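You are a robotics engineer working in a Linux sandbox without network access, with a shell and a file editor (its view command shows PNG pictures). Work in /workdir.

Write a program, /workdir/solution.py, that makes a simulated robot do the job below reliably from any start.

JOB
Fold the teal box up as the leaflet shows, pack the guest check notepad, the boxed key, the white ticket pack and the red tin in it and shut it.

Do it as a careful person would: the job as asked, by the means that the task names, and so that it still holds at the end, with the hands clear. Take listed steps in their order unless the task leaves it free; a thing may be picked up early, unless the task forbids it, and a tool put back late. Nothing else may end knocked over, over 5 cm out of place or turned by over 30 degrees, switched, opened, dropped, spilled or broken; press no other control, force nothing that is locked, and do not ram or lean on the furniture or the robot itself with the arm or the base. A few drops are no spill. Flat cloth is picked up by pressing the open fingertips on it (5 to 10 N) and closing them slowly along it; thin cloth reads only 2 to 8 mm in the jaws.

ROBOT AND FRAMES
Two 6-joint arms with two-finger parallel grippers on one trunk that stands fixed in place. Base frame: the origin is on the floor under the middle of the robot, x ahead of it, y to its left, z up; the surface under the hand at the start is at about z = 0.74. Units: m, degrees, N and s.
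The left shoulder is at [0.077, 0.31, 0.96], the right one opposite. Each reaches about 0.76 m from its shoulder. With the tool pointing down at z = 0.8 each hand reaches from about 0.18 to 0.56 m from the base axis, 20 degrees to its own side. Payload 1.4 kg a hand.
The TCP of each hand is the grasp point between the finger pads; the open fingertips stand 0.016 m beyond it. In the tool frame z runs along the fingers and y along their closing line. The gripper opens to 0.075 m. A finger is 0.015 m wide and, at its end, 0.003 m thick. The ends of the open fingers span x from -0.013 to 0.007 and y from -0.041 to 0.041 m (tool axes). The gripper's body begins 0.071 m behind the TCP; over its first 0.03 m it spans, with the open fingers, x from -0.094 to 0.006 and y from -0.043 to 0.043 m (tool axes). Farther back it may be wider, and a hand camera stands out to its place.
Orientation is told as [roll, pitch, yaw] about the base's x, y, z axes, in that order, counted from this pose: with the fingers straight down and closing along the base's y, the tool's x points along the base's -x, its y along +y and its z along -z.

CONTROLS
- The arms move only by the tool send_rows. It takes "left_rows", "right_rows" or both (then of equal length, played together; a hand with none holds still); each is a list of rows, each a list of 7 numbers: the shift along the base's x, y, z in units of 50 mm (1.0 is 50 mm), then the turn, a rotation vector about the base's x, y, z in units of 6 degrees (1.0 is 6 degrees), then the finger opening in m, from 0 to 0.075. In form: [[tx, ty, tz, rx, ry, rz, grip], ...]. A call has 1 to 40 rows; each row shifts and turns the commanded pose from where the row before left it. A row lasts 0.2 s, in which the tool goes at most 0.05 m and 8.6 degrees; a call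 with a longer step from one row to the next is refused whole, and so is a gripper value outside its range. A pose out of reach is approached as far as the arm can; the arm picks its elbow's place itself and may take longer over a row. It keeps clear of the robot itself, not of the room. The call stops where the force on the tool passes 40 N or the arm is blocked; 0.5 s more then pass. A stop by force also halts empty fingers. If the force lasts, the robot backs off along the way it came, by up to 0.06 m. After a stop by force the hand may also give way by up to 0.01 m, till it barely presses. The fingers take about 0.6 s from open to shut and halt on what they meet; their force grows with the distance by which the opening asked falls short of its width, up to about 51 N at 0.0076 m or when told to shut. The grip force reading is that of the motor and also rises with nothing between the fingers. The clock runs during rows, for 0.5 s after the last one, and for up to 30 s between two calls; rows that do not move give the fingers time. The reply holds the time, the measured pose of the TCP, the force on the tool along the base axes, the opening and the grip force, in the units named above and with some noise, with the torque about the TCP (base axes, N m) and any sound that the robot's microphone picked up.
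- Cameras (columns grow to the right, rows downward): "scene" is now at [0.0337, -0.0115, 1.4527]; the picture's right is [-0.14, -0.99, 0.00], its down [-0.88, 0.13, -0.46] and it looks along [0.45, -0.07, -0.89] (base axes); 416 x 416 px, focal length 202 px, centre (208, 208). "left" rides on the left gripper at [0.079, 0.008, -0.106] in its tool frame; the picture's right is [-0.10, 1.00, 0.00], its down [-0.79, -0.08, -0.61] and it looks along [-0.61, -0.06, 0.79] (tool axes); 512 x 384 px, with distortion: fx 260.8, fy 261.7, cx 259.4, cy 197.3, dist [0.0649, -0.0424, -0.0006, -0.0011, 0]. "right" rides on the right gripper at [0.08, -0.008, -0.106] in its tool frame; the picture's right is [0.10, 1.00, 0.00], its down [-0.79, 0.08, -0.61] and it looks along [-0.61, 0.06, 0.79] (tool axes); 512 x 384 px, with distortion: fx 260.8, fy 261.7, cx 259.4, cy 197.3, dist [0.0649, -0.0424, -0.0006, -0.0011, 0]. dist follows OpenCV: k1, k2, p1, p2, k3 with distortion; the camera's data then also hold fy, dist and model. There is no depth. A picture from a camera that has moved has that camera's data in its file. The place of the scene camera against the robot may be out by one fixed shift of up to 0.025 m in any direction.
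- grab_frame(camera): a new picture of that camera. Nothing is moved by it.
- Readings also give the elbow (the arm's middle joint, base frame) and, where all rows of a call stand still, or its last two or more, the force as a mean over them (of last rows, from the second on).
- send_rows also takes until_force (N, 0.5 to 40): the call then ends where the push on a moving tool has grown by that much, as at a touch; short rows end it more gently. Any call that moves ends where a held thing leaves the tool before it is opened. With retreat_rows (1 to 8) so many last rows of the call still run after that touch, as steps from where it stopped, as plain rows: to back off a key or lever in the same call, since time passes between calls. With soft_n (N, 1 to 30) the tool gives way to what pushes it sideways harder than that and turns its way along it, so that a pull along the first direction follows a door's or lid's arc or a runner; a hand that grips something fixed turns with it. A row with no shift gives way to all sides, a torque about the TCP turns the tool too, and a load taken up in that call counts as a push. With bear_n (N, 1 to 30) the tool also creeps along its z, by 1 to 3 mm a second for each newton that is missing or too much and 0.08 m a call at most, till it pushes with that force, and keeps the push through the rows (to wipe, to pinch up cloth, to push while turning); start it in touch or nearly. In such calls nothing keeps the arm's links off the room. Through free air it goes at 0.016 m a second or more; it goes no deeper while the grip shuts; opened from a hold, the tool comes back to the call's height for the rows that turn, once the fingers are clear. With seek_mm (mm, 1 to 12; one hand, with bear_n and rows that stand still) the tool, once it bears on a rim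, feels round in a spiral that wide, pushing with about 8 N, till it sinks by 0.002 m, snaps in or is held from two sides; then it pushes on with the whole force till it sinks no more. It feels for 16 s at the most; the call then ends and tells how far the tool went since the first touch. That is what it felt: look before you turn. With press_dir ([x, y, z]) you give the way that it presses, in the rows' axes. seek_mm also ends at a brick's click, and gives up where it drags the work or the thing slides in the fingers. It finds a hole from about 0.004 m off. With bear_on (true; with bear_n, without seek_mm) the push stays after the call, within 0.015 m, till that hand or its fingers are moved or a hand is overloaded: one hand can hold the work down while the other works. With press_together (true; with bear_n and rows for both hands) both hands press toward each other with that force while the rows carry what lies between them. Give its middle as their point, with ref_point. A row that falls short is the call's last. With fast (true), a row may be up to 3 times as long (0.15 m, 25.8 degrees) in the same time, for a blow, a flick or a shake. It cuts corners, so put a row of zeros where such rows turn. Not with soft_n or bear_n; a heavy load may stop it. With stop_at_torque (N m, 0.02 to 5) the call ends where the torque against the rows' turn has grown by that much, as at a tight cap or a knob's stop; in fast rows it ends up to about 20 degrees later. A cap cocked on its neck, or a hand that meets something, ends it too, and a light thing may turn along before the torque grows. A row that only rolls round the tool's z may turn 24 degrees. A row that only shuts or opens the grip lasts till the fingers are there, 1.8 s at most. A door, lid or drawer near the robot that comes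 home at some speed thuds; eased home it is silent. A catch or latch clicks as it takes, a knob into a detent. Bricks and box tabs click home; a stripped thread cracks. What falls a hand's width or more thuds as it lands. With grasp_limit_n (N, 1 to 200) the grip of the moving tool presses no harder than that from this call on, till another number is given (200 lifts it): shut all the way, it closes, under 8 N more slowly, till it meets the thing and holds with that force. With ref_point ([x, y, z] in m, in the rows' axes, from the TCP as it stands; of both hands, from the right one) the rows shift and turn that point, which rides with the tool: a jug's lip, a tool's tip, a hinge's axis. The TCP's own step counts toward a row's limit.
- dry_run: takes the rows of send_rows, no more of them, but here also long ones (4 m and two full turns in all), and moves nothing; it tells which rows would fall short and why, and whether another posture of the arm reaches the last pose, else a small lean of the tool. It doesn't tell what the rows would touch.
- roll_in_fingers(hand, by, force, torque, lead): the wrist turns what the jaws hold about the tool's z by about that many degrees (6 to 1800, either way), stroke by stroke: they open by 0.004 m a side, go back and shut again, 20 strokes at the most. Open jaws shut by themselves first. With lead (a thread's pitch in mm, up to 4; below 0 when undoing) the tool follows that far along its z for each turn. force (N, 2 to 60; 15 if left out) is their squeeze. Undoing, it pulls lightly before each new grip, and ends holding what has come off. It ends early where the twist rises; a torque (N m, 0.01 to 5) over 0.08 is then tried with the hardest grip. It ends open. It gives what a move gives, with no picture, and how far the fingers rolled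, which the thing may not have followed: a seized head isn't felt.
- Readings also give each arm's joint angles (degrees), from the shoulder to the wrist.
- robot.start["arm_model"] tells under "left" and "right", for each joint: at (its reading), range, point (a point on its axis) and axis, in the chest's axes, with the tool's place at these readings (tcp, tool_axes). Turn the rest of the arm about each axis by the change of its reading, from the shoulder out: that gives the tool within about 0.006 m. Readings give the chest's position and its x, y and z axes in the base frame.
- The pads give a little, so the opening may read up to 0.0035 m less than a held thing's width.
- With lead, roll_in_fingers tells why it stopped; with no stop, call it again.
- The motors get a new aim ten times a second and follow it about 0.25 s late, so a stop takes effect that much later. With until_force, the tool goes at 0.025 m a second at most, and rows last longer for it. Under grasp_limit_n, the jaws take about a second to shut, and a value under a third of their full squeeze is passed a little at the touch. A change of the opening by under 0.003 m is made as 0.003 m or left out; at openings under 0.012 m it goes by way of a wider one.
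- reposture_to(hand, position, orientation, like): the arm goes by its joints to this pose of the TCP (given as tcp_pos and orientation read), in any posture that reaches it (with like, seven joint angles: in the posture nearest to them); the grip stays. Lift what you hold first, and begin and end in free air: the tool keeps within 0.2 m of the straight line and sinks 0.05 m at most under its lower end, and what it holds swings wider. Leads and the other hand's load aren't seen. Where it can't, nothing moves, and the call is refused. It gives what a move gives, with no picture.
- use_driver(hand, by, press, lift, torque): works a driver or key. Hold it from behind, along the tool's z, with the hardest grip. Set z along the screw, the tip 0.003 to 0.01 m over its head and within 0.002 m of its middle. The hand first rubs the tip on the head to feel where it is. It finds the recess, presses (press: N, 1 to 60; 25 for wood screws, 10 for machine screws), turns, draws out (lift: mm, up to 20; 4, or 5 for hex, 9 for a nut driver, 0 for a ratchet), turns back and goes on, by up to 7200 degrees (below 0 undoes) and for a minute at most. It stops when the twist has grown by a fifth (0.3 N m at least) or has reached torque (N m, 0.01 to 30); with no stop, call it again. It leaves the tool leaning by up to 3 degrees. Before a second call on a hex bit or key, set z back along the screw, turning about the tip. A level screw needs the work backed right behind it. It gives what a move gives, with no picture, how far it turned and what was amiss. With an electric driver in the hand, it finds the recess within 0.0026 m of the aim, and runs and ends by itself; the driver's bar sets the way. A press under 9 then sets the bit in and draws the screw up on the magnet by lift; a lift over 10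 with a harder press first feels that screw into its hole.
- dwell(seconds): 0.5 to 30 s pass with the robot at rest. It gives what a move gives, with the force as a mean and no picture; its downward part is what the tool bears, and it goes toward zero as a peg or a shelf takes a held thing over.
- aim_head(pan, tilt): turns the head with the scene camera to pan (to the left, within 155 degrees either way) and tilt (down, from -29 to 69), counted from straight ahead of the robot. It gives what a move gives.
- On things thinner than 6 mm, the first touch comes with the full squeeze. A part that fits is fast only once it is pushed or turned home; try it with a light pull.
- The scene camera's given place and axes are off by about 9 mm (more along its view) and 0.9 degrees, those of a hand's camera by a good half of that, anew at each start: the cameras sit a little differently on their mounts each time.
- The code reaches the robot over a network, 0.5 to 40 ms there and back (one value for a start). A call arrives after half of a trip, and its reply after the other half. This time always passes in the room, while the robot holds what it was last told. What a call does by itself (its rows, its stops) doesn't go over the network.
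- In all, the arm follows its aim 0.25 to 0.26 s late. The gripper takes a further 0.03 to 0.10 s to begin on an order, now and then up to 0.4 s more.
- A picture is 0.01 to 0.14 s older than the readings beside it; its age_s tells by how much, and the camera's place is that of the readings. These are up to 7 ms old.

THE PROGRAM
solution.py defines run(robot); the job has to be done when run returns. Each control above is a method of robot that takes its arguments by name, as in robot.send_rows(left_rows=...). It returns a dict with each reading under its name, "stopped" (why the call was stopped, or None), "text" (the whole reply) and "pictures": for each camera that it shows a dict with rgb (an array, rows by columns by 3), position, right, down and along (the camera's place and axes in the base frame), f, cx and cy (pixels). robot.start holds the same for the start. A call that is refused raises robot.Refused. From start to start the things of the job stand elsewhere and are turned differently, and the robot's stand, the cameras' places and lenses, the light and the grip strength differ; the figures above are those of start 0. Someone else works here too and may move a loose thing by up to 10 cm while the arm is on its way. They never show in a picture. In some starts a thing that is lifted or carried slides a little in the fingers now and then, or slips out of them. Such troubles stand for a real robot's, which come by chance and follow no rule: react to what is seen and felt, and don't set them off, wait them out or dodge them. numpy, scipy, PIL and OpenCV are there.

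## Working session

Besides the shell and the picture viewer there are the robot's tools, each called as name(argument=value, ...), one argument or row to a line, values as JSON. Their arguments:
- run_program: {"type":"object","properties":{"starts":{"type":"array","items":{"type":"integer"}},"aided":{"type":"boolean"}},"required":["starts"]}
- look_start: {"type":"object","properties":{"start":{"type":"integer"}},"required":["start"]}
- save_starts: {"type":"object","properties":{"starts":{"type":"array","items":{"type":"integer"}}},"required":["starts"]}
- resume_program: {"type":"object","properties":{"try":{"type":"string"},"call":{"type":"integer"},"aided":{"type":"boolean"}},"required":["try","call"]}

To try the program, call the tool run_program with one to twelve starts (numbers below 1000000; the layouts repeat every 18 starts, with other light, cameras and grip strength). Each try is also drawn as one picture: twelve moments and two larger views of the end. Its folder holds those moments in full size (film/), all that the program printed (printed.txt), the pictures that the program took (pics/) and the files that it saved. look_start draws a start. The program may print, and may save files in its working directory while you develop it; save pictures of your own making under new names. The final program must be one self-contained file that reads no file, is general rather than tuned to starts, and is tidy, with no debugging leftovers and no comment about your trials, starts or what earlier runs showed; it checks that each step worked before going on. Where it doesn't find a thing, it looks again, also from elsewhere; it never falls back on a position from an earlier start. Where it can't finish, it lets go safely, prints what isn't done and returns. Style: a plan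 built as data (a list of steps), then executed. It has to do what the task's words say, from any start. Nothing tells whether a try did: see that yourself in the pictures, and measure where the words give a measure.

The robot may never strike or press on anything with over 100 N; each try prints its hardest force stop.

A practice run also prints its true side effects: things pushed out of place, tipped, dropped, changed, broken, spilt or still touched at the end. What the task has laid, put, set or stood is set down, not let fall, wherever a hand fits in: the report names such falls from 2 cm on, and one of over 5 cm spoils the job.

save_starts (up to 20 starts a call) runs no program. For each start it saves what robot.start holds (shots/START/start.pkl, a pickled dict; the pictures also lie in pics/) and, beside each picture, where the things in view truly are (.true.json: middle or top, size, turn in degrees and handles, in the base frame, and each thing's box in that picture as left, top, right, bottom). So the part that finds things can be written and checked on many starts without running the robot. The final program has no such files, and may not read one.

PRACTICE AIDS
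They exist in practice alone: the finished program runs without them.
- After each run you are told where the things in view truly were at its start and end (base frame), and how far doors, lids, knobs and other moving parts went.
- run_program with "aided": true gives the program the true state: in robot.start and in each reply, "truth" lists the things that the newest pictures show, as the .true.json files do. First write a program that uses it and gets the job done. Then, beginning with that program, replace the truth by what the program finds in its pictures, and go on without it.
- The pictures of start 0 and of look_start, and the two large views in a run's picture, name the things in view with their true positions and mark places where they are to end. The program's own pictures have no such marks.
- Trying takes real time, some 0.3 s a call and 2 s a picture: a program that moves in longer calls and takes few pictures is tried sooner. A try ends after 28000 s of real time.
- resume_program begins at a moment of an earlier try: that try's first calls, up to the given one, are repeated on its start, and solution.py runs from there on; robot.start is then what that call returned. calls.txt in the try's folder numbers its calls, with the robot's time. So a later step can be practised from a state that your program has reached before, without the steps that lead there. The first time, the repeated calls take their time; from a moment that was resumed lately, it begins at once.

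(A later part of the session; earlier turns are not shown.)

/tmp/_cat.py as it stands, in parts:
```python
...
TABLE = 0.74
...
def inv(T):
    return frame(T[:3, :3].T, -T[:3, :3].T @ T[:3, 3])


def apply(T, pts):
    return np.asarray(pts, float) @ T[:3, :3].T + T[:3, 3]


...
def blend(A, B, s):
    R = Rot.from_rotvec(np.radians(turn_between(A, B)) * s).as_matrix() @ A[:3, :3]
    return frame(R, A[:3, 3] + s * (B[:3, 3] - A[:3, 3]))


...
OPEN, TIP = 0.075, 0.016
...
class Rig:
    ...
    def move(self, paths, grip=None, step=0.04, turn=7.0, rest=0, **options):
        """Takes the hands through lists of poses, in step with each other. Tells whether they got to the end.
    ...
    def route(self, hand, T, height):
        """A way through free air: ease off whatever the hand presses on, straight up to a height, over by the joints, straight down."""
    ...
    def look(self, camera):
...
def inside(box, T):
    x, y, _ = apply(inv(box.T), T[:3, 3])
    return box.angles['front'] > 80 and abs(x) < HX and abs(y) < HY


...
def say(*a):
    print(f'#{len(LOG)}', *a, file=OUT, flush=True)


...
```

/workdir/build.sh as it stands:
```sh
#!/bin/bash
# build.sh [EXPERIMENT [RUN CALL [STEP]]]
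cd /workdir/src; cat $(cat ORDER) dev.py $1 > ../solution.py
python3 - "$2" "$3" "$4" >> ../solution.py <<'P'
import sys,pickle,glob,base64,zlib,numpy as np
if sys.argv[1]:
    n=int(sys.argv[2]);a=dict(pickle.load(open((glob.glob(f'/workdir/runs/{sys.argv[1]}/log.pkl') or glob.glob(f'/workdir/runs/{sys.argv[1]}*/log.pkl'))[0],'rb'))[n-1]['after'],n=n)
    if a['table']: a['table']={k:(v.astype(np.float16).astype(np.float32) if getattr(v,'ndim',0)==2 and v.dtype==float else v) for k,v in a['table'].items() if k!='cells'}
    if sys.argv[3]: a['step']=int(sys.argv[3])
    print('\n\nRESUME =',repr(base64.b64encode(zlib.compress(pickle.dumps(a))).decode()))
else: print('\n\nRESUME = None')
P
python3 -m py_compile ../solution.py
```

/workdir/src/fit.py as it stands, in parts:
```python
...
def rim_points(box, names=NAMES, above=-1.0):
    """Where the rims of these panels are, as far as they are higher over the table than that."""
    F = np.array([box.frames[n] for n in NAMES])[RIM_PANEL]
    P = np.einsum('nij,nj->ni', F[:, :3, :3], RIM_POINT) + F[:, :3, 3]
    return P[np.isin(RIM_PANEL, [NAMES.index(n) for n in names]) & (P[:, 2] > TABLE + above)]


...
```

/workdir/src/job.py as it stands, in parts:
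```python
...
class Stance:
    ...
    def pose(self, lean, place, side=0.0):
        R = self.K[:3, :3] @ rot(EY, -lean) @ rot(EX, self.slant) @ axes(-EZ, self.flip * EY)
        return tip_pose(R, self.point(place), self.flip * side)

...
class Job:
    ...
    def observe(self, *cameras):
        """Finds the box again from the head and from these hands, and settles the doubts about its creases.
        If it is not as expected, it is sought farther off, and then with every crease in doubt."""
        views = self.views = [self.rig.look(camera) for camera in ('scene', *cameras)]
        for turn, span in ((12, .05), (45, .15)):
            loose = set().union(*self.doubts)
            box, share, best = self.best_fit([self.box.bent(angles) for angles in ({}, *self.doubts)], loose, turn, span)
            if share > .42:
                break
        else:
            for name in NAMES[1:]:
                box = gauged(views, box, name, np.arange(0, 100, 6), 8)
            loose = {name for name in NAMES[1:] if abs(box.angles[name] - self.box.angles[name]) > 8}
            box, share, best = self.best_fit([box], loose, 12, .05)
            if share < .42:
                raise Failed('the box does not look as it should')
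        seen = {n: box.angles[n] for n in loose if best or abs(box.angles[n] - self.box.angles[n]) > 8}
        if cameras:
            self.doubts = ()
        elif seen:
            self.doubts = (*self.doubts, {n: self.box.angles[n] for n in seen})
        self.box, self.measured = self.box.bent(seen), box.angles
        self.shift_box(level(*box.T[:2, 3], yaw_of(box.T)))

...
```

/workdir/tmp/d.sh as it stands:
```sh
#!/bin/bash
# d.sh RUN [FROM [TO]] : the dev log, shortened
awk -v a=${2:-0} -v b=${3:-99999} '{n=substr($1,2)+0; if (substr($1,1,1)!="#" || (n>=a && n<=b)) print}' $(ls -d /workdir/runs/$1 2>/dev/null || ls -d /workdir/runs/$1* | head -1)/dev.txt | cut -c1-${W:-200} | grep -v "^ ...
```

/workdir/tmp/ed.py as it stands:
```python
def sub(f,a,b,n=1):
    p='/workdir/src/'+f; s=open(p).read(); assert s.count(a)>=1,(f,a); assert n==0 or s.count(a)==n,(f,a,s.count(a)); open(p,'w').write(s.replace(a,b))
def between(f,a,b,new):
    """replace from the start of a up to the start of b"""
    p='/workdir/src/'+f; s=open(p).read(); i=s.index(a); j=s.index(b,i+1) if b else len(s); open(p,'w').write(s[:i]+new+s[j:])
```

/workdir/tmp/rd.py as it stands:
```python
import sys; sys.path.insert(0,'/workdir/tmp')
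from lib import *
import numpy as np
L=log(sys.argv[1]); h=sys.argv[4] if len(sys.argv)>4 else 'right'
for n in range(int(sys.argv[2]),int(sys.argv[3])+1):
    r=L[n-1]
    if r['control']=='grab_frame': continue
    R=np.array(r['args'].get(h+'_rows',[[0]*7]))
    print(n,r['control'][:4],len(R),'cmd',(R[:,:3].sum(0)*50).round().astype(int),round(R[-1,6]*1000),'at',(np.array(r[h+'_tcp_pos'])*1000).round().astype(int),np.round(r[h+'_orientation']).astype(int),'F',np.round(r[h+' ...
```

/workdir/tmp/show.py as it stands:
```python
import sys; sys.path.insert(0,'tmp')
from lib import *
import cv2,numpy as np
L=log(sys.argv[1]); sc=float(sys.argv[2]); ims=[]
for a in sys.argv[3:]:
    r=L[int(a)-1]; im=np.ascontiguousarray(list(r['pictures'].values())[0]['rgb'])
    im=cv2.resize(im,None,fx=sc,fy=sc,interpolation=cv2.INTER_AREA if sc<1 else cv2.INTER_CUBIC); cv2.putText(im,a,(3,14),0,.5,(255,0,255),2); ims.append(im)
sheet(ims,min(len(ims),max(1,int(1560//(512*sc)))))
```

View /workdir/tmp/a.png

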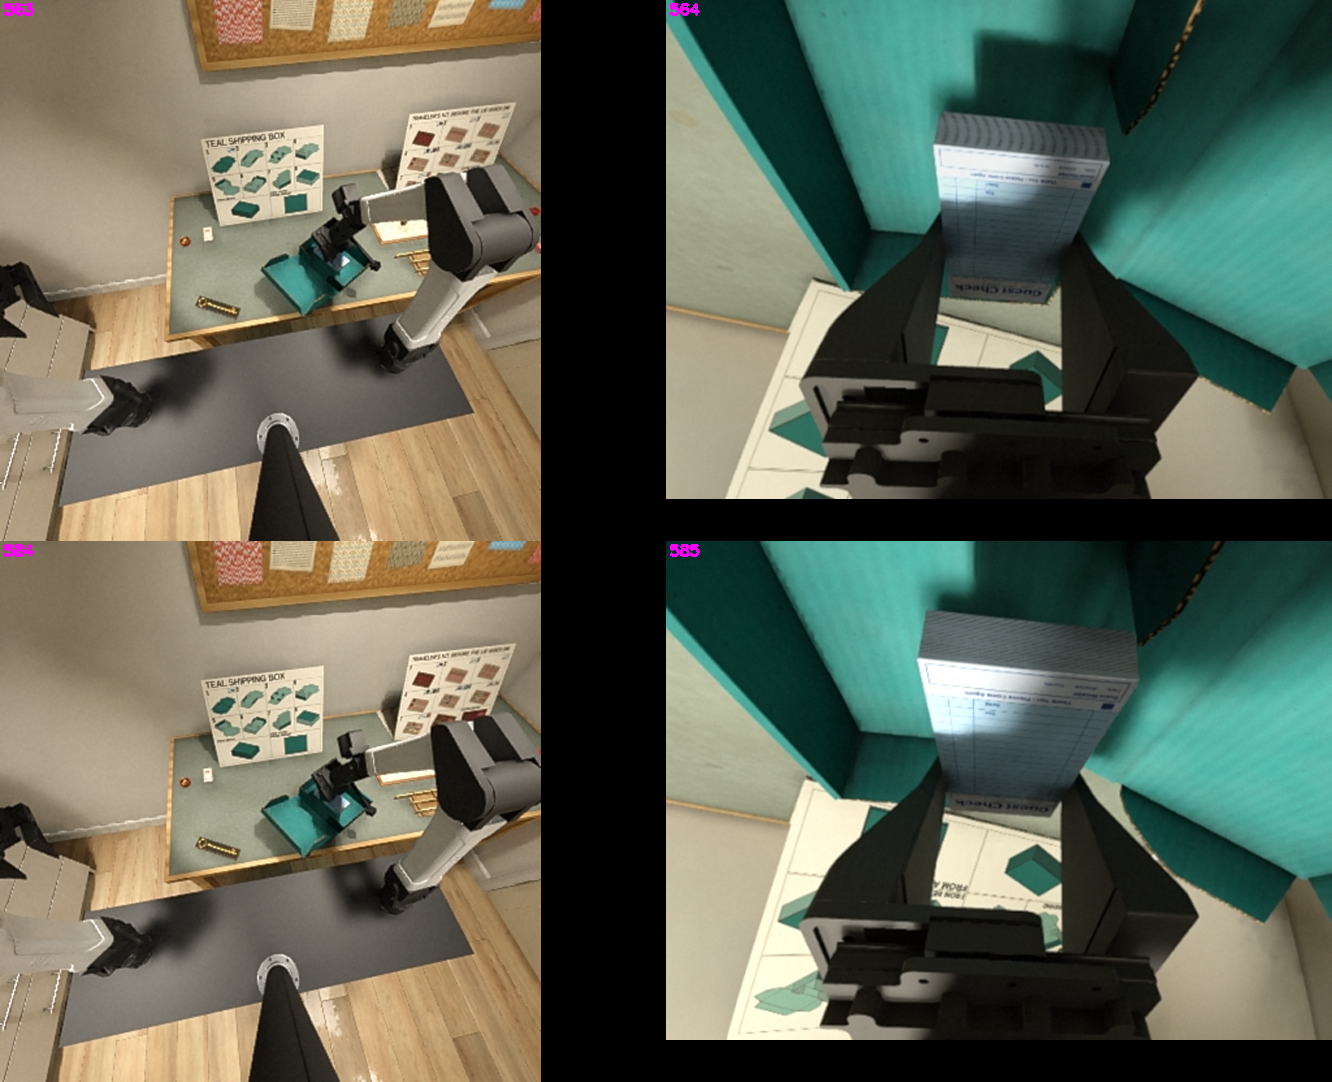

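```bash
cd /workdir && python3 - <<'E'
import sys; sys.path.insert(0,'tmp')
from ed import *
sub('job.py',"            if share < .42:\n                raise","            if share < (.42 if loose or self.doubts else .3):\n                raise",1)
E
./build.sh "" ; python3 tmp/rd.py 089_start1023 73 79; python3 tmp/rd.py 089_start1021 159 167; for r in runs/08[2-9]_*; do grep -H "passed its limit" $r/dev.txt | cut -c1-150; done
```

```text
73 send 2 cmd [  3   0 -58] 75 at [ 505 -232  766] [ 5  0 67] F [-4  0  0] 74.8 0.1 
74 send 3 cmd [ 0  0 -9] 75 at [ 507 -231  758] [ 5  0 67] F [-1  0  0] 74.8 0.0 
75 send 4 cmd [-16   3 -47] 75 at [ 505 -231  754] [ 5  0 67] F [ 2  1 16] 74.8 0.0 
76 send 4 cmd [0 0 0] 0 at [ 504 -231  754] [ 5  0 67] F [-1  0 15] 68.3 5.6 
77 send 2 cmd [ -6   0 -10] 0 at [ 502 -232  760] [ 2  0 67] F [2 1 0] 64.0 0.1 row 2 (ri
78 repo 1 cmd [0 0 0] 0 at [ 501 -232  758] [ 2  0 67] F [0 0 0] 64.0 0.0 
79 send 8 cmd [ 5  0 55] 75 at [ 507 -232  813] [ 3  0 67] F [-1  0  0] 75.1 0.1 
160 send 2 cmd [ -2  -1 -58] 75 at [ 290 -419  765] [  1  -2 -76] F [-1  2  0] 74.5 0.0 
161 send 3 cmd [ 0  0 -9] 75 at [ 290 -419  757] [  1  -1 -76] F [0 0 1] 74.5 0.0 
162 send 3 cmd [-9  0 -8] 75 at [ 289 -420  756] [  1  -2 -76] F [-1  0  8] 74.4 0.0 
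163 send 6 cmd [ 7 -1  1] 47 at [ 291 -419  758] [  1  -1 -76] F [0 1 0] 50.0 0.0 row 3 (ri
164 repo 1 cmd [0 0 0] 0 at [ 291 -419  758] [  1  -1 -76] F [-1  0  0] 50.0 0.0 
165 send 7 cmd [22  7 29] 0 at [ 315 -414  798] [  0  -2 -76] F [-2 -2  8] 4.2 17.7 
166 send 1 cmd [0 0 0] 0 at [ 326 -411  800] [  3  -2 -75] F [0 0 9] 1.0 49.9 
167 send 1 cmd [0 0 0] 0 at [ 327 -411  800] [  3  -2 -75] F [ 1 -1  9] 1.0 49.4 
runs/086_start1006/dev.txt:#159   ! stop ['overbend', 'fold_panel', 'fold_side'] stopped in row 2 (right hand): the force on the tool passed its limit
runs/086_start1013/dev.txt:#97   ! stop ['pry', 'take_panel', 'fold_panel'] stopped in row 2 (right hand): the force on the tool passed its limit at 4
runs/089_start1021/dev.txt:#163   ! stop ['climb', 'take_panel', 'fold_panel'] stopped in row 3 (right hand): the force on the tool passed its limit a
runs/089_start1023/dev.txt:#77   ! stop ['pry', 'take_panel', 'fold_panel'] stopped in row 2 (right hand): the force on the tool passed its limit at 4
```

```bash
cd /workdir && grep -H "! stop" runs/0[5-9]*/dev.txt | grep -E "fly|set_down|lower|carry'|slide" | cut -c1-200 | tail -30; echo; grep -H "heard" runs/0[5-9]*/dev.txt | grep -v click | cut -c1-160 | tail -20
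```

```text
runs/060_start1/dev.txt:#160   ! stop ['lower', 'carry', 'shift_thing']  ["left hand out of reach, approached as far as the arm can: row 1 (row 1: the arm would meet the robot's body; short by 0.011 m
runs/060_start1/dev.txt:#161   ! stop ['lower', 'carry', 'shift_thing']  ["left hand out of reach, approached as far as the arm can: row 1 (row 1: the arm would meet the robot's body; short by 0.005 m
runs/060_start1/dev.txt:#169   ! stop ['lower', 'carry', 'shift_thing']  ["left hand out of reach, approached as far as the arm can: row 1 (row 1: the arm would meet the robot's body; short by 0.018 m
runs/060_start1/dev.txt:#170   ! stop ['lower', 'carry', 'shift_thing']  ["left hand out of reach, approached as far as the arm can: row 1 (row 1: the arm would meet the robot's body; short by 0.007 m
runs/060_start1/dev.txt:#178   ! stop ['lower', 'carry', 'shift_thing']  ["left hand out of reach, approached as far as the arm can: row 1 (row 1: the arm would meet the robot's body; short by 0.012 m
runs/060_start1/dev.txt:#179   ! stop ['lower', 'carry', 'shift_thing']  ["left hand out of reach, approached as far as the arm can: row 1 (row 1: the arm would meet the robot's body; short by 0.006 m
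runs/060_start1/dev.txt:#187   ! stop ['lower', 'carry', 'shift_thing']  ["left hand out of reach, approached as far as the arm can: row 1 (row 1: the arm would meet the robot's body; short by 0.015 m
runs/060_start1/dev.txt:#188   ! stop ['lower', 'carry', 'shift_thing']  ["left hand out of reach, approached as far as the arm can: row 1 (row 1: the arm would meet the robot's body; short by 0.006 m
runs/060_start5/dev.txt:#209   ! stop ['travel', 'park', 'slide']  ["left hand out of reach, approached as far as the arm can: row 1 (row 1: the arm would meet the robot's body; short by 0.045 m and 0
runs/060_start5/dev.txt:#220   ! stop ['travel', 'park', 'slide']  ["left hand out of reach, approached as far as the arm can: row 1 (row 1: the arm would meet the robot's body; short by 0.044 m and 0
runs/060_start5/dev.txt:#231   ! stop ['travel', 'park', 'slide']  ["left hand out of reach, approached as far as the arm can: row 1 (row 1: the arm would meet the robot's body; short by 0.044 m and 0
runs/060_start5/dev.txt:#242   ! stop ['travel', 'park', 'slide']  ["left hand out of reach, approached as far as the arm can: row 1 (row 1: the arm would meet the robot's body; short by 0.044 m and 0
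runs/060_start5/dev.txt:#253   ! stop ['travel', 'park', 'slide']  ["left hand out of reach, approached as far as the arm can: row 1 (row 1: the arm would meet the robot's body; short by 0.044 m and 0
runs/060_start5/dev.txt:#389   ! stop ['travel', 'park', 'slide']  ["left hand out of reach, approached as far as the arm can: row 1 (row 1: the arm would meet the robot's body; short by 0.042 m and 0
runs/060_start5/dev.txt:#400   ! stop ['travel', 'park', 'slide']  ["left hand out of reach, approached as far as the arm can: row 1 (row 1: the arm would meet the robot's body; short by 0.044 m and 0
runs/060_start5/dev.txt:#411   ! stop ['travel', 'park', 'slide']  ["left hand out of reach, approached as far as the arm can: row 1 (row 1: the arm would meet the robot's body; short by 0.04 m and 0.
runs/060_start5/dev.txt:#422   ! stop ['travel', 'park', 'slide']  ["left hand out of reach, approached as far as the arm can: row 1 (row 1: the arm would meet the robot's body; short by 0.044 m and 0
runs/060_start5/dev.txt:#433   ! stop ['travel', 'park', 'slide']  ["left hand out of reach, approached as far as the arm can: row 1 (row 1: the arm would meet the robot's body; short by 0.043 m and 0
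runs/067_start25/dev.txt:#373   ! stop ['travel', 'fly', 'set_down'] stopped in row 5 (left hand): the held thing left the tool; the commanded pose is now the measured one []
runs/071_start23/dev.txt:#662   ! stop ['travel', 'fly', 'set_down'] stopped in row 5 (left hand): the held thing left the tool; the commanded pose is now the measured one []
runs/071_start30/dev.txt:#689   ! stop ['travel', 'fly', 'set_down'] stopped in row 7 (left hand): the held thing left the tool; the commanded pose is now the measured one []
runs/071_start33/dev.txt:#645   ! stop ['travel', 'fly', 'approach']  ['right hand out of reach, approached as far as the arm can: row 27 (row 27: joint 4 at its end (1 is at the shoulder); short by 0
runs/071_start33/dev.txt:#710   ! stop ['travel', 'fly', 'set_down'] stopped in row 6 (left hand): the held thing left the tool; the commanded pose is now the measured one []
runs/078_start61/dev.txt:#690   ! stop ['travel', 'fly', 'set_down'] stopped in row 5 (right hand): the held thing left the tool; the commanded pose is now the measured one []
runs/086_start1010/dev.txt:#584   ! stop ['travel', 'fly', 'set_down'] stopped in row 5 (right hand): the held thing left the tool; the commanded pose is now the measured one []
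runs/086_start1015/dev.txt:#744   ! stop ['lower', 'set_down', 'carry'] stopped in row 2 (left hand): the held thing left the tool; the commanded pose is now the measured one []
runs/086_start1015/dev.txt:#748   ! stop ['set_down', 'carry', 'shift_thing']  ["left hand out of reach, approached as far as the arm can: row 1 (row 1: the arm can't take that pose from this posture;

runs/065_start0/dev.txt:#213   heard thud, thud
runs/065_start0/dev.txt:#215   heard thud
runs/078_start63/dev.txt:#855   heard thud, thud
```

```bash
cd /workdir && python3 tmp/rd.py 086_start1010 578 594; W=170 tmp/d.sh 086_start1010 574 612; echo; python3 tmp/rd.py 078_start61 686 697;  W=170 tmp/d.sh 078_start61 680 712; echo; python3 tmp/rd.py 071_start30 684 696 left; W=170 tmp/d.sh 071_start30 680 712; echo; python3 tmp/rd.py 086_start1015 738 752 left; W=170 tmp/d.sh 086_start1015 730 770
```

```text
578 send 23 cmd [ 150  505 -184] 75 at [390  59 814] [ -2  -2 -59] F [-1  0  0] 74.9 0.1 
580 send 1 cmd [  3   0 -10] 75 at [395  62 809] [ -2  -2 -59] F [-3 -1  0] 74.9 0.0 
581 send 2 cmd [  0   0 -35] 75 at [396  63 775] [ -2  -2 -60] F [-4 -3  1] 74.9 0.0 
582 send 5 cmd [  0   0 -17] 75 at [395  64 758] [ -2  -2 -59] F [ 0  0 -1] 74.9 0.1 
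583 send 3 cmd [0 0 0] 0 at [395  63 757] [ -2  -2 -59] F [-1 -2  1] 53.8 22.3 
584 send 27 cmd [  27 -389   67] 0 at [413  78 913] [  4  -1 -60] F [4 4 1] 15.8 0.1 row 5 (ri
585 repo 1 cmd [0 0 0] 0 at [414  78 915] [  4  -1 -60] F [4 4 2] 0.0 32.4 
586 send 22 cmd [   8 -407  -94] 0 at [ 423 -328  821] [-1  3 13] F [ 0 -1  0] 0.0 32.4 
589 send 4 cmd [1 2 0] 0 at [ 424 -327  820] [-1  3 12] F [0 0 1] 0.0 32.1 
590 send 12 cmd [-181 -118  179] 0 at [ 241 -444  999] [ -1   3 -27] F [ 2 -1  2] 0.0 32.5 
593 send 23 cmd [ 158  508 -184] 75 at [399  63 812] [ -2  -2 -57] F [-2 -3 -2] 74.9 0.1 
#576   spot guest check notepad left (0.389,0.063,118) 1.56 (0.485,-0.289,70) 0.26 
#576  carry guest check notepad right 0 cost 0.0 room 99 merit 12.0 (0.389,0.063,118) -> (0.419,-0.330,-170)
#579   spot guest check notepad right (0.392,0.063,118) 1.52 (0.346,-0.422,118) 0.40 
#584   ! stop ['travel', 'fly', 'set_down'] stopped in row 5 (right hand): the held thing left the tool; the commanded pose is now the measured one []
#588   see right (0.426,-0.360,10) shares [0.54]  
#591   spot guest check notepad scene (0.397,0.067,120) 1.47 (0.366,-0.434,110) -0.01 
#592   see (0.425,-0.362,10) shares [0.63]  
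#592  carry guest check notepad right 0 cost 0.0 room 99 merit 11.7 (0.397,0.067,120) -> (0.420,-0.330,-170)
#594   spot guest check notepad right (0.396,0.062,120) 1.60 (0.361,-0.383,118) 0.43 
#601   see right (0.424,-0.360,10) shares [0.5]  
#607   spot guest check notepad right (0.393,-0.302,100) 0.34 (0.420,-0.325,10) 1.56 
#607 STEP 14 pack the boxed key t=1064
#609   see (0.426,-0.358,11) shares [0.63]  
#610   spot boxed key scene (0.586,0.141,120) 1.52 (0.511,-0.333,50) -0.49 
#610  carry boxed key left 30 cost 6.0 room 99 merit 33.0 (0.586,0.141,120) -> (0.340,0.040,90)
#612   spot boxed key left (0.583,0.148,120) 1.17 (0.459,-0.415,58) 0.41 

686 send 1 cmd [  0   1 -10] 62 at [336  34 810] [ 2  1 89] F [ 0 -1  1] 62.6 0.1 
687 send 2 cmd [  0   0 -35] 62 at [336  33 775] [ 2  1 89] F [1 0 1] 62.6 0.1 
688 send 5 cmd [  0   0 -17] 62 at [336  34 759] [ 2  1 89] F [-1  0  1] 62.6 0.1 
689 send 3 cmd [0 0 0] 0 at [335  32 757] [ 2  1 89] F [ 0 -1  0] 37.7 22.8 
690 send 25 cmd [  97 -417   64] 0 at [337  35 928] [ 1  0 89] F [-2 -5 -1] 9.3 0.0 row 5 (ri
691 repo 1 cmd [0 0 0] 0 at [338  35 929] [ 1  0 88] F [3 2 1] 0.0 44.3 
692 send 20 cmd [  97 -419 -110] 0 at [ 434 -384  821] [ 1  2 15] F [0 0 1] 0.0 44.4 
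695 send 4 cmd [1 2 0] 0 at [ 435 -382  820] [ 1  2 14] F [0 0 1] 0.0 44.6 
696 send 12 cmd [-190  -65  180] 0 at [ 247 -447  997] [  1   2 -31] F [ 3 -2  1] 0.0 44.0 
#682   spot boxed key left (0.333,0.040,90) 1.22 (0.498,-0.288,124) 0.50 true (0.335,0.039,90) z 0.740
#682  carry boxed key right 0 cost 0.0 room 99 merit 12.0 (0.333,0.040,90) -> (0.433,-0.384,16)
#685   spot boxed key right (0.333,0.041,90) 1.41 (0.425,-0.397,-8) 0.25 true (0.335,0.039,90) z 0.740
#690   ! stop ['travel', 'fly', 'set_down'] stopped in row 5 (right hand): the held thing left the tool; the commanded pose is now the measured one []
#694   see right (0.427,-0.358,15) shares [0.68]  err [-1  3  0] 
#697   spot boxed key scene (0.334,0.041,90) 1.33 (0.397,-0.430,26) -0.27 true (0.336,0.041,90) z 0.740
#698   see (0.426,-0.360,16) shares [0.75]  err [-2  1  1] 
#698  carry boxed key right 0 cost 0.0 room 99 merit 12.0 (0.334,0.041,90) -> (0.433,-0.384,16)
#700   spot boxed key right (0.334,0.043,90) 1.42 (0.425,-0.397,-8) 0.25 true (0.336,0.041,90) z 0.740
#707   see right (0.427,-0.357,15) shares [0.61]  err [-1  3  0] 

685 send 1 cmd [  0   1 -10] 62 at [611  89 819] [  3 -31 -32] F [ 1 -1  0] 62.4 0.0 
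686 send 2 cmd [  0   0 -35] 62 at [611  90 784] [  3 -31 -32] F [ 0 -1  0] 62.4 0.2 
687 send 5 cmd [  0   0 -17] 62 at [611  89 767] [  3 -31 -32] F [-2  0  1] 62.4 0.1 
688 send 3 cmd [0 0 0] 0 at [610  90 764] [  3 -30 -32] F [-2  1  0] 37.5 21.4 
689 send 17 cmd [-344  -21   57] 0 at [506  48 835] [  3 -29 -54] F [-2  0  0] 0.0 42.1 row 7 (le
690 repo 1 cmd [0 0 0] 0 at [506  48 835] [  3 -29 -54] F [-1  0  0] 0.0 41.5 
691 send 10 cmd [-241   20  -15] 0 at [267  69 820] [  3 -29 -92] F [ 2 -1  0] 0.0 41.7 
692 send 24 cmd [-27 384 181] 0 at [ 239  452 1001] [ 2  0 28] F [0 1 0] 0.0 42.1 
694 send 23 cmd [ 306 -392 -178] 62 at [545  60 825] [  3 -20 -40] F [ 4 -3  0] 62.4 0.1 
696 send 1 cmd [  1   1 -10] 62 at [545  62 813] [  3 -20 -42] F [-3  2  0] 62.4 0.1 
#681   see (0.383,-0.354,19) shares [0.76]  err [-2  0  0] 
#682   spot boxed key scene (0.611,0.088,150) 1.67 (0.320,-0.441,26) -0.39 true (0.614,0.087,-30) z 0.740
#682  carry boxed key left 30 cost 6.0 room 99 merit 31.2 (0.611,0.088,150) -> (0.260,0.065,90)
#684   spot boxed key left (0.605,0.093,150) 1.20 (0.357,-0.428,16) 0.25 true (0.614,0.087,-30) z 0.740
#689   ! stop ['travel', 'fly', 'set_down'] stopped in row 7 (left hand): the held thing left the tool; the commanded pose is now the measured one []
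#693   spot boxed key scene (0.544,0.061,142) 1.50 (0.320,-0.441,42) -0.24 true (0.547,0.063,-39) z 0.740
#693  carry boxed key left 20 cost 4.0 room 99 merit 33.7 (0.544,0.061,142) -> (0.260,0.065,90)
#695   spot boxed key left (0.544,0.063,140) 1.33 (0.456,-0.395,102) 0.52 true (0.547,0.063,-39) z 0.740
#705   spot boxed key left (0.262,0.065,90) 1.26 (0.330,-0.404,92) 0.46 true (0.263,0.065,-90) z 0.740
#705  carry boxed key right 0 cost 0.0 room 99 merit 12.0 (0.262,0.065,90) -> (0.391,-0.378,19)
#708   spot boxed key right (0.260,0.068,90) 1.55 (0.381,-0.386,-8) 0.25 true (0.263,0.065,-90) z 0.740

739 send 1 cmd [  0   0 -10] 64 at [586 153 820] [  0 -33  -7] F [ 2  0 -1] 64.4 0.2 
740 send 2 cmd [  0   0 -35] 64 at [588 152 785] [  0 -33  -7] F [-2  0  0] 64.4 0.0 
741 send 5 cmd [  0   0 -17] 64 at [589 152 768] [  0 -33  -7] F [0 0 2] 64.4 0.0 
742 send 3 cmd [0 0 0] 0 at [589 152 767] [  0 -33  -7] F [-1  1  0] 38.6 21.4 
743 send 13 cmd [-256  -70   59] 0 at [328  83 822] [  0 -32   1] F [ 2  0 -1] 38.6 21.6 
744 send 2 cmd [  0   0 -45] 0 at [330  83 781] [ -1 -32   2] F [-1  0 -1] 18.8 0.0 row 2 (le
745 repo 1 cmd [0 0 0] 0 at [329  83 781] [ -1 -32   1] F [0 0 0] 0.3 0.0 
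746 send 1 cmd [ 4 -1 -2] 0 at [334  82 780] [ -1 -32   1] F [-1  1  0] 0.0 14.4 
747 send 6 cmd [  0   0 -21] 0 at [347  72 777] [ -4 -36   3] F [-2  2 10] 0.0 15.1 
748 send 2 cmd [0 0 0] 9 at [349  71 779] [ -4 -36   3] F [-1  0  1] 9.9 0.1 
749 repo 1 cmd [0 0 0] 0 at [349  71 779] [ -4 -36   3] F [ 0  0 -1] 9.9 0.1 
750 send 1 cmd [-15  11 -21] 9 at [348  71 777] [ -4 -36   4] F [-1  0  8] 9.9 0.3 
751 send 6 cmd [ 0  0 95] 9 at [332  84 851] [ -1 -32   1] F [0 0 0] 9.9 0.2 
#733   spot white ticket pack right (0.543,-0.418,166) 0.30 (0.430,-0.411,26) 1.08 
#733 STEP 16 pack the red tin t=1311
#735   see (0.419,-0.391,26) shares [0.61]  
#736   spot red tin scene (0.594,0.156,-8) 1.12 (0.468,-0.373,-8) 0.14 
#736  carry red tin left 30 cost 6.0 room 99 merit 33.0 (0.594,0.156,-8) -> (0.340,0.090,0)
#738   spot red tin left (0.591,0.156,-8) 1.38 (0.423,-0.414,-8) 0.25 
#744   ! stop ['lower', 'set_down', 'carry'] stopped in row 2 (left hand): the held thing left the tool; the commanded pose is now the measured one []
#748   ! stop ['set_down', 'carry', 'shift_thing']  ["left hand out of reach, approached as far as the arm can: row 1 (row 1: the arm can't take that pose from this postu
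#752   spot red tin left (0.350,0.084,-8) 1.66 (0.459,-0.316,-8) 0.25 
#752  carry red tin right 0 cost 0.0 room 99 merit 12.0 (0.350,0.084,-8) -> (0.404,-0.361,116)
#755   spot red tin right (0.350,0.082,-8) 1.66 (0.423,-0.414,-8) 0.25 
#763   see right (0.418,-0.390,25) shares [0.58]  
#769   spot red tin right (0.338,-0.458,-8) 0.20 (0.404,-0.357,-8) 1.38 
#769 STEP 17 shut the lid t=1395
```

```bash
cd /workdir && sed -n 120,174p src/dev.py; cat build.sh; cat src/e_push.py; for s in 1018 1019 1022; do grep -E "STEP 1[3-7]" runs/089_start$s/dev.txt; done; cat src/table.py
```

```text
        say(' nudge', a[0], where(job.box.T))
    elif kind == 'failed':
        say('FAILED', a[0] if isinstance(a[0], Failed) else traceback.format_exc())
        print(len(LOG), end=' ')
    else:
        say(' ', kind, *a)


def trace(job, s, tag, look=False):
    rig = job.rig
    g = rig.gap('right')
    tips = np.r_[s.tip(rig, -g / 2), s.tip(rig, g / 2)] * 1000
    F = s.K[:3, :3].T @ rig.force('right')
    text = f"   {s.name} {tag} {tips.round().astype(int)} lean {s.lean(rig):.1f} gap {g * 1000:.1f} {rig.reply['right_grip_force']} F {F.round().astype(int)} {rig.torque('right') @ s.K[:3, 1]:.2f} "
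    if look and LOOKING and TRUE:
        rig.call('grab_frame', camera='right')
        t = true_box()
        text += ' '.join(f'{n}:{a:.0f}' for n, a in t.angles.items() if abs(a - job.box.angles[n]) > 4) + ' ' + where(t.T if STATE['shift'] is None else STATE['shift'] @ t.T)
    if tag != 'prying':
        say(text)


def steps(job, first=None, last=None):
    for k in range(STATE['step'] if first is None else first, len(PLAN) if last is None else last + 1):
        what, step, arguments = PLAN[k]
        STATE['step'] = k
        say(f'STEP {k} {what}', f"t={job.rig.reply['clock']:.0f}")
        carry_out(job, step, arguments)
    print('done', len(LOG))


def main(job):
    steps(job)


def run(robot):
    global JOB
    job = JOB = Job(robot)
    if RESUME:
        import zlib
        r = pickle.loads(zlib.decompress(base64.b64decode(RESUME)))
        restore(job, r)
        LOG.extend({'control': 'none', 'text': ''} for _ in range(r['n']))
    try:
        main(job)
    except Failed as e:
        print('STOPPED in step', STATE['step'], e)
        say('STOPPED', e)
    except Exception:
        print(traceback.format_exc(limit=-3))
        say(traceback.format_exc())
    finally:
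        snapshot()
        say('END', f"t={job.rig.reply['clock']:.0f}", job.rig.reply.get('stops so far'))
        pickle.dump(LOG, open('log.pkl', 'wb'))
#!/bin/bash
# build.sh [EXPERIMENT [RUN CALL [STEP]]]
cd /workdir/src; cat $(cat ORDER) dev.py $1 > ../solution.py
python3 - "$2" "$3" "$4" >> ../solution.py <<'P'
import sys,pickle,glob,base64,zlib,numpy as np
if sys.argv[1]:
    n=int(sys.argv[2]);a=dict(pickle.load(open((glob.glob(f'/workdir/runs/{sys.argv[1]}/log.pkl') or glob.glob(f'/workdir/runs/{sys.argv[1]}*/log.pkl'))[0],'rb'))[n-1]['after'],n=n)
    if a['table']: a['table']={k:(v.astype(np.float16).astype(np.float32) if getattr(v,'ndim',0)==2 and v.dtype==float else v) for k,v in a['table'].items() if k!='cells'}
    if sys.argv[3]: a['step']=int(sys.argv[3])
    print('\n\nRESUME =',repr(base64.b64encode(zlib.compress(pickle.dumps(a))).decode()))
else: print('\n\nRESUME = None')
P
python3 -m py_compile ../solution.py


def main(job):
    rig = job.rig
    def tell(tag):
        rig.call('grab_frame', camera='scene'); rig.call('grab_frame', camera='right')
        t = true_box()
        print(tag, where(t.T), ' '.join(f'{n}:{a:.1f}' for n, a in t.angles.items() if a), rig.force('right').round())
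    tell('start')
    s, scoop = job.choose(shut_ways(job.box), 'the lid')
    job.observe('right')
    print({n: round(a) for n, a in job.measured.items()})
    s.anchor(job.box)
    path = push_path(s, job.box, scoop)
    for k, T in enumerate(path):
        job.right([T], step=.015, rest=1)
        if k > 6:
            tell(k)
#573 STEP 13 pack the guest check notepad t=970
#591 STEP 14 pack the boxed key t=998
#609 STEP 15 pack the white ticket pack t=1027
#640 STEP 16 pack the red tin t=1083
#661 STEP 17 shut the lid t=1114
#592 STEP 13 pack the guest check notepad t=1008
#623 STEP 14 pack the boxed key t=1059
#641 STEP 15 pack the white ticket pack t=1089
#686 STEP 16 pack the red tin t=1172
#717 STEP 17 shut the lid t=1252
#527 STEP 13 pack the guest check notepad t=897
#545 STEP 14 pack the boxed key t=928
#601 STEP 15 pack the white ticket pack t=1027
#632 STEP 16 pack the red tin t=1084
#650 STEP 17 shut the lid t=1111


THICK = .016
NOTEPAD, KEY, TICKETS, TIN = 'guest check notepad', 'boxed key', 'white ticket pack', 'red tin'
SIZES = {NOTEPAD: (.108, .054), KEY: (.146, .038), TICKETS: (.064, .032), TIN: (.04, .04)}

# Colours as (brightness, red, blue) against the table's mat, on a log scale: the least and the most of each.
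TONE_STEP = (.15, .035, .04)
LOOKS = {NOTEPAD: [((-.5, -.24, .16), (.7, -.07, .32)), ((.3, -.2, .1), (.7, -.03, .3))],
         KEY: [((-1.2, .08, -.12), (-.25, .2, .05)), ((-1.0, .1, -.4), (-.1, .22, -.1))],
         TICKETS: [((.05, .05, .01), (.7, .17, .11)), ((-.2, .12, .01), (.4, .28, .1))],
         TIN: [((-.9, .33, -.7), (.1, .95, .02))],
         'mat': [((-1.1, -.03, -.03), (.08, .025, .03))],
         'card': [((-1.5, -1.3, -.1), (.5, -.35, .2))],
         'wood': [((0, .14, -.4), (.6, .26, -.1))],
         'grey': [((-.3, -.03, .09), (.5, .04, .16)), ((-2.5, -.05, -.05), (-1.2, .05, .15))]}

# Colours that a thing takes on in a glare, though they are not its alone.
GLARES = {NOTEPAD: [((0, -.12, .04), (.7, .08, .2))], TICKETS: [((.12, -.02, 0), (.7, .1, .16))],
          KEY: [((-1.3, .03, -.5), (0, .32, .06))], TIN: [((-.4, .17, -.7), (.5, .4, -.14))]}


def tones(rgb, mat):
    c = np.log((rgb + 8) / (mat + 8))
    return np.stack([c.mean(-1), c[..., 0] - c[..., 1], c[..., 2] - c[..., 1]], -1)


def unlike(tone, looks):
    """How far colours lie outside those of a kind of thing."""
    return np.min([np.linalg.norm((tone - np.clip(tone, *ends)) / TONE_STEP, axis=-1) for ends in looks], 0)


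def sheen(brightness, cell):
    """How much brighter than the mat the surroundings of each cell are."""
    every = int(.012 / cell)
    return cv2.resize(np.maximum(ndimage.median_filter(brightness[::every, ::every], 13), 0), brightness.shape[::-1])


def mat_colour(views, box):
    """The commonest colour round the far part of the flat box."""
    P = grid(box.T, np.arange(-.22, .22, .008), np.arange(-.25, .38, .008)).reshape(-1, 3)
    depth = np.max([depth_inside(PANELS[n][3], apply(inv(box.T), P)[:, :2]) for n in NAMES], 0)
    P = P[None, (depth < -.015) & (depth > -.06) & (P[:, 0] > box.T[0, 3] - .04)]
    colours = np.vstack([sample(v.smooth, uv)[(sample(v.free, uv) > 0) & (sample(v.teal, uv) < .15)] for v in views for uv in [v.project(P)]])
    tone = tones(colours, 0) / (.3, .04, .04)
    alike = np.linalg.norm(tone[::10, None] - tone, axis=2) < 1
    return np.median(colours[alike[alike.sum(1).argmax()]], 0)


def footprint(name, T, margin=0.0):
    length, width = np.array(SIZES[name]) / 2 + margin
    return apply(T, [(-length, -width, 0), (length, -width, 0), (length, width, 0), (-length, width, 0)])


def match_thing(view, mat, box, name, middle, span, cell, yaws, doubt):
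    """The places, at the height of the middle and within a span of it, that look most like a thing, and how much so.
    The thing's top has to show its colours, and the table or the card has to show round its outline."""
    length, width = SIZES[name]
    sight = view.T[:3, 3] - middle
    foot = sight * (1, 1, 0) * THICK / sight[2]
    reach = int((np.hypot(length, width) / 2 + np.linalg.norm(foot) + .016) / cell)
    steps = np.arange(-int(span / cell) - reach, int(span / cell) + reach + 1) * cell
    P = grid(frame(None, middle + THICK * EZ), steps, steps)
    uv = view.project(P)
    blur = .002 / cell * (view.camera in HANDS)
    tone, free = tones(ndimage.gaussian_filter(sample(view.smooth, uv), (blur, blur, 0)), mat), sample(view.free, uv)
    tone[..., 0] -= sheen(tone[..., 0] * free, cell)
    far = {kind: unlike(tone, looks) for kind, looks in LOOKS.items()}
    on_box = sample(view.covered([box.corners(n) for n in NAMES], 8), uv)
    ground = np.clip(2 - np.minimum(far['mat'], far['card'] + 2 * (on_box == 0)), 0, 1)
    votes = np.min([far[kind] for kind in LOOKS if kind != name], 0) - 1.5 * far[name]
    votes = np.clip(np.maximum(votes, .8 * np.minimum(far['mat'], 1) - unlike(tone, GLARES[name])), -1, 1) * free
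    ground = ground * free - 2 * np.maximum(votes, 0)
    P = P[reach:-reach, reach:-reach] - THICK * EZ
    near = np.arange(-reach, reach + 1) * cell

    def match(yaw):
        x, y, _ = np.moveaxis([abs(grid(inv(frame(rot(EZ, yaw), share * foot)), near, near)) for share in (0, .5, 1)], -1, 0)
        outside = np.hypot(x, y) - width / 2 if name == TIN else np.maximum(x - length / 2, y - width / 2)
        face, ring = np.clip(.5 - outside[0] / cell, 0, 1), np.clip(.5 + (.006 - abs(outside.min(0) - .008)) / cell, 0, 1)
        return sum(cv2.matchTemplate(image.astype(np.float32), (mask / mask.sum()).astype(np.float32), cv2.TM_CCORR)
                   for image, mask in ((votes, face), (ground * .7, ring)))

    scores = np.array([match(yaw) for yaw in yaws[:1 if name == TIN else None]]) - doubt(P)
    best = scores.max(0)
    tops = np.argwhere(best == ndimage.maximum_filter(best, int(.05 / cell)))
    return [(frame(rot(EZ, yaws[scores[:, i, j].argmax()]), P[i, j]), best[i, j]) for i, j in tops[np.argsort(-best[tuple(tops.T)])[:4]]]


def stands_out(view, mat, name, T):
    """How clearly a thing is set off from what lies round it, on the side where it is least so: from 0 to 1."""
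    size, contrasts = np.array([*SIZES[name], 0]) / 2, [1]
    for out in (EX, EY, -EX, -EY):
        edge = size * (out + np.outer(np.linspace(-.5, .5, 9), np.cross(EZ, out)) * (.5 if name == TIN else 1))
        facing = np.dot(apply(inv(T), view.T[:3, 3]) - size * out, out) > 0
        uv = view.project(apply(T, [edge - .007 * out + THICK * EZ, edge + .008 * out + THICK * EZ * (not facing)]))
        free = sample(view.free, uv).all(0)
        if free.sum() > 3:
            inner, outer = np.median(tones(sample(view.smooth, uv), mat)[:, free], 1)
            contrasts.append(np.linalg.norm((inner - outer) / TONE_STEP))
    return min(contrasts)


def find_thing(view, mat, box, name, middle, span, doubt):
    rough = match_thing(view, mat, box, name, middle, span, .003, range(0, 180, 6), doubt)
    fine = [match_thing(view, mat, box, name, T[:3, 3], .018, .0015, yaw_of(T) + np.arange(-8, 9, 2), doubt)[0]
            for T, score in rough if score > rough[0][1] - .7]
    return max(((T, score - .7 * (1 - stands_out(view, mat, name, T))) for T, score in fine), key=lambda find: find[1])


class Table:
    """The table top as one picture from above shows it: its edges, and what stands on it and has to be kept clear of.
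    That is all that is neither mat nor part of the job: low at the front of the table, tall at its back."""
    CELL, CORNER, SHAPE = .005, np.array([0, -.95, TABLE]), (200, 310)

    def __init__(self, view, mat, box, things):
        self.cells = grid(frame(None, self.CORNER), *(np.arange(n) * self.CELL for n in self.SHAPE))
        uv = view.project(self.cells)
        colours = sample(view.smooth, uv)
        tone = tones(colours, mat)
        even = np.linalg.norm([ndimage.gaussian_gradient_magnitude(tone[..., k], .7) / most for k, most in enumerate((.05, .025, .025))], axis=0) < 1
        plain, shiny = (ndimage.binary_opening(even & mask & (sample(view.free, uv) > 0), np.ones((3, 3))) for mask in
                        (unlike(tone, LOOKS['mat']) < 1, (unlike(tone * (0, 1, 1), LOOKS['mat']) < 1) | (colours.max(-1) > 245)))
        blank = self.distance([box.corners(n) for n in NAMES])
        ours = (blank < .015) | (self.distance([footprint(name, T) for name, T in things.items()]) < .025)
        reached = ndimage.binary_propagation(plain & (blank < .03), mask=plain | (ours & (blank > .015)))
        self.bare = ndimage.binary_propagation(plain & reached, mask=shiny)
        self.front = np.percentile(self.cells[self.bare, 0], .3) - .015
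        self.left = np.percentile(self.cells[self.bare, 1], 99.7) + .015
        taken = ndimage.binary_opening(~ndimage.binary_dilation(self.bare) & ~ours & (self.inset(self.cells) > .025), np.ones((5, 5)))
        tall = taken & (self.cells[..., 0] > self.front + .33)
        self.clutter = ndimage.binary_opening(taken, np.ones((18, 18)))
        self.low, self.tall = ((ndimage.distance_transform_edt(~mask) - 1) * self.CELL for mask in (taken, tall))

    def distance(self, outlines):
        mask = np.ones(self.SHAPE, np.uint8)
        for outline in outlines:
            cv2.fillConvexPoly(mask, np.round((outline - self.CORNER)[:, 1::-1] / self.CELL).astype(np.int32), 0)
        return ndimage.distance_transform_edt(mask) * self.CELL + mask.all()

    def read(self, field, points):
        i, j = np.moveaxis(np.clip((points - self.CORNER)[..., :2] / self.CELL + .5, 0, np.subtract(self.SHAPE, 1)).astype(int), -1, 0)
        return field[i, j]

    def inset(self, points):
        """How far points lie inside the near and the left edge."""
        return np.minimum(points[..., 0] - self.front, self.left - points[..., 1])

    def clearance(self, points):
        """How far points keep from the obstacles. The tall ones lean back a little."""
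        height = points[..., 2] - TABLE
        return np.minimum(np.maximum(self.read(self.low, points), height - .05),
                          np.maximum(self.read(self.tall, points - .15 * height[..., None] * EX), height - .28))
```

```bash
cd /workdir && cat > src/e_slip.py <<'E'


import os
_fly = fly
DROPS = dict(SLIPS)


def fly(job, hand, T, **options):
    rig = job.rig
    caller = sys._getframe(1)
    name = caller.f_locals.get('name')
    if caller.f_code.co_name == 'set_down' and inside(job.box, T) and name in DROPS:
        y = DROPS.pop(name)
        rims = rim_points(job.box)
        track = np.array(rig.route(hand, T, TABLE + .07))[:, :2, 3]
        near = np.linalg.norm(rims[:, None, :2] - track, axis=2).min(1) < .13
        way = rig.route(hand, T, rims[near, 2].max(initial=TABLE + .025) + .05)
        way = [blend(a, b, s) for a, b in zip(way, way[1:]) for s in (.25, .5, .75, 1)]
        k = next((k for k, P in enumerate(way) if apply(inv(job.box.T), P[:3, 3])[1] < y), len(way) - 1)
        rig.move({hand: way[:k + 1][::-4][::-1]}, step=.048, turn=8.4, rest=1)
        say('INJECT', name, apply(inv(job.box.T), rig.pose(hand)[:3, 3]))
        rig.move({}, grip={hand: OPEN}, rest=2)
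        rig.move({}, grip={hand: 0}, rest=3)
        rig.look('scene')
    _fly(job, hand, T, **options)
E
cat > tmp/slip.sh <<'E'
#!/bin/bash
# slip.sh RUN CALL "dict"
cd /workdir; (echo; echo "SLIPS = $3"; cat src/e_slip.py) > src/e_tmp.py; ./build.sh e_tmp.py $1 $2
E
chmod +x tmp/slip.sh; tmp/slip.sh 089_start1022 527 "{NOTEPAD: .2}"
```

```text
(no output)
```

resume_program(
  try="089_start1022",
  call=527,
  aided=true,
)

```text
start 1022: the program ran to its end; ended at 1243 s after 191 calls; force stops 0; side effects: none; picture: runs/090_start1022/film.png
truly, at the start (base frame, m): teal box middle [0.384, -0.247, 0.741], turned 1.0 degrees; guest check notepad middle [0.373, 0.163, 0.748], turned -19.0 degrees; teal box inside top [0.384, -0.246, 0.742], turned 1.0 degrees; boxed key middle [0.369, 0.265, 0.748], turned 173.0 degrees; white ticket pack middle [0.54, 0.109, 0.748], turned -123.0 degrees; red tin middle [0.462, 0.166, 0.748], turned 98.0 degrees; teal box left back ear middle [0.254, -0.147, 0.741], turned to 0.0 degrees (shut 90.0, open 0.0); teal box back wall middle [0.383, -0.145, 0.741], turned to -0.0 degrees (shut 90.0, open 0.0); teal box left lid wing middle [0.262, -0.044, 0.741], turned to 0.0 degrees (shut 90.0, open 0.0); teal box lid middle [0.381, -0.046, 0.741], turned to 0.0 degrees (shut 90.0, open 0.0); teal box left side middle [0.256, -0.249, 0.741], turned to 0.0 degrees (shut 90.0, open 0.0); teal box lid flap middle [0.38, 0.048, 0.741], turned to -0.0 degrees (shut 90.0, open 0.0); teal box right back ear middle [0.511, -0.143, 0.741], turned to 0.0 degrees (shut 90.0, open 0.0); teal box right lid wing middle [0.5, -0.041, 0.741], turned to 0.0 degrees (shut 90.0, open 0.0); teal box left front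 ear middle [0.257, -0.35, 0.741], turned to -0.0 degrees (shut 90.0, open 0.0); teal box front wall middle [0.386, -0.349, 0.741], turned to -0.0 degrees (shut 90.0, open 0.0)
truly, at the end (base frame, m): white ticket pack middle [0.44, -0.337, 0.766], turned 123.0 degrees; teal box left lid wing middle [0.348, -0.362, 0.773], turned to 96.4 degrees (shut 90.0, open 0.0); teal box left side middle [0.343, -0.367, 0.769], turned to 89.4 degrees (shut 90.0, open 0.0); short divider middle [0.266, -0.625, 0.755], turned -90.0 degrees; short divider middle [0.3, -0.625, 0.755], turned -90.0 degrees; teal box lid middle [0.427, -0.31, 0.795], turned to 93.1 degrees (shut 90.0, open 0.0); teal box wall top middle [0.468, -0.376, 0.796], turned to 84.9 degrees (shut 90.0, open 0.0); long divider middle [0.334, -0.625, 0.755], turned -90.0 degrees; divider rest middle [0.3, -0.625, 0.746], turned -90.0 degrees; teal box lid flap middle [0.464, -0.371, 0.77], turned to 86.8 degrees (shut 90.0, open 0.0); teal box inner wall middle [0.466, -0.374, 0.769], turned to 94.4 degrees (shut 90.0, open 0.0); teal box front wall middle [0.469, -0.378, 0.769], turned to 89.5 degrees (shut 90.0, open 0.0); teal box back wall middle [0.39, -0.25, 0.769], turned to 87.9 degrees (shut 90.0, open 0.0); keepsake box lid middle [0.47, -0.608, 0.756], turned -90.0 degrees; teal box right back ear middle [0.453, -0.215, 0.769], turned to 89.6 degrees (shut 90.0, open 0.0); teal box right lid wing middle [0.511, -0.262, 0.773], turned to 93.6 degrees (shut 90.0, open 0.0)
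truly, parts that move: teal box left back ear turns from 90 (shut) to 0 (open) degrees: 0 at the start, -19 to 152.3 on the way, 88.6 at the end; teal box back wall turns from 90 (shut) to 0 (open) degrees: -0 at the start, -1.2 to 90.4 on the way, 87.9 at the end; teal box left lid wing turns from 90 (shut) to 0 (open) degrees: 0 at the start, 0 to 162.2 on the way, 96.4 at the end; teal box lid turns from 90 (shut) to 0 (open) degrees: 0 at the start, -0.5 to 93.1 on the way, 93.1 at the end; teal box left side turns from 90 (shut) to 0 (open) degrees: 0 at the start, 0 to 146 on the way, 89.4 at the end; teal box lid flap turns from 90 (shut) to 0 (open) degrees: -0 at the start, -0.1 to 105.2 on the way, 86.8 at the end; teal box right back ear turns from 90 (shut) to 0 (open) degrees: 0 at the start, -9.5 to 138.6 on the way, 89.6 at the end; teal box right lid wing turns from 90 (shut) to 0 (open) degrees: 0 at the start, 0 to 157.6 on the way, 93.6 at the end
done 718
```

```bash
cd /workdir && W=190 tmp/d.sh 090_start1022 527 600; python3 tmp/show.py 090_start1022 1.0 538 539 540 541 542 543 544 545 546
```

```text
#527 STEP 13 pack the guest check notepad t=897
#529   see (0.439,-0.299,30) shares [0.75]  err [ 1 -1  0] back:27>28/0 flap:61>64/0 front ear-:90>91/0 side+:89>91/0 wing+:92>94/0 front ear+:90>89/0 back ear+:91>90/0
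#530   spot guest check notepad scene (0.378,0.164,72) 1.59 true (0.373,0.163,71) z 0.740
#530  carry guest check notepad right 30 cost 6.0 room 99 merit 6.0 (0.378,0.164,72) -> (0.423,-0.270,30)
#532   spot guest check notepad right (0.372,0.167,70) 1.34 true (0.373,0.163,71) z 0.740
#537 INJECT guest check notepad [0.143 0.192 0.201]
#538   heard thud
#543   see right (0.435,-0.311,42) shares [0.69]  err [0 2 0] front ear-:90>90/0 back ear+:91>86/83
#546   spot guest check notepad scene (0.451,-0.065,64) 1.53 (0.435,-0.278,8) -0.33 true (0.444,-0.066,65) z 0.740
#547   see (0.439,-0.312,43) shares [0.77]  err [ 1 -2  1] front ear-:90>91/0 back ear+:91>90/83
#547  carry guest check notepad right 10 cost 5.2 room 99 merit 6.8 (0.451,-0.065,64) -> (0.416,-0.288,43)
#549   spot guest check notepad right (0.444,-0.065,64) 1.44 (0.479,-0.225,70) 0.42 true (0.444,-0.066,65) z 0.740
#556   see right (0.437,-0.311,42) shares [0.61]  err [1 1 0] front ear-:90>91/0 back ear+:91>91/83
#562   spot guest check notepad right (0.377,-0.280,132) 0.28 (0.413,-0.290,42) 1.52 true (0.412,-0.290,43) z 0.742
#562 STEP 14 pack the boxed key t=955
#564   see (0.438,-0.312,43) shares [0.78]  err [ 1 -2  1] front ear-:90>91/0 back ear+:91>90/84
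#565   spot boxed key scene (0.369,0.262,178) 0.97 true (0.369,0.265,173) z 0.740
#567   spot boxed key scene (0.366,0.262,176) 1.01 true (0.369,0.265,173) z 0.740
#569   spot boxed key scene (0.373,0.267,176) 0.95 true (0.369,0.265,173) z 0.740
#571   spot boxed key left (0.367,0.264,172) 0.68 true (0.369,0.265,173) z 0.740
#573   spot boxed key left (0.780,0.117,92) 0.77 true (0.369,0.265,173) z 0.740
#576   spot boxed key right (0.372,0.255,8) 0.67 true (0.369,0.265,173) z 0.740
#578   spot boxed key right (0.780,0.159,80) 0.42 true (0.369,0.265,173) z 0.740
#580  carry boxed key left 0 cost 0.0 room 99 merit 39.0 (0.366,0.262,176) -> (0.300,0.090,120)
#582   spot boxed key left (0.366,0.265,170) 0.89 true (0.369,0.265,173) z 0.740
#592   spot boxed key left (0.299,0.088,120) 1.50 true (0.298,0.090,121) z 0.740
#592  carry boxed key right 0 cost 0.0 room 99 merit 12.0 (0.299,0.088,120) -> (0.455,-0.331,43)
#595   spot boxed key right (0.294,0.094,122) 1.58 true (0.298,0.090,121) z 0.740Traceback (most recent call last):
  File "/workdir/tmp/show.py", line 6, in <module>
    r=L[int(a)-1]; im=np.ascontiguousarray(list(r['pictures'].values())[0]['rgb'])
                                                ~^^^^^^^^^^^^
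KeyError: 'pictures'
```

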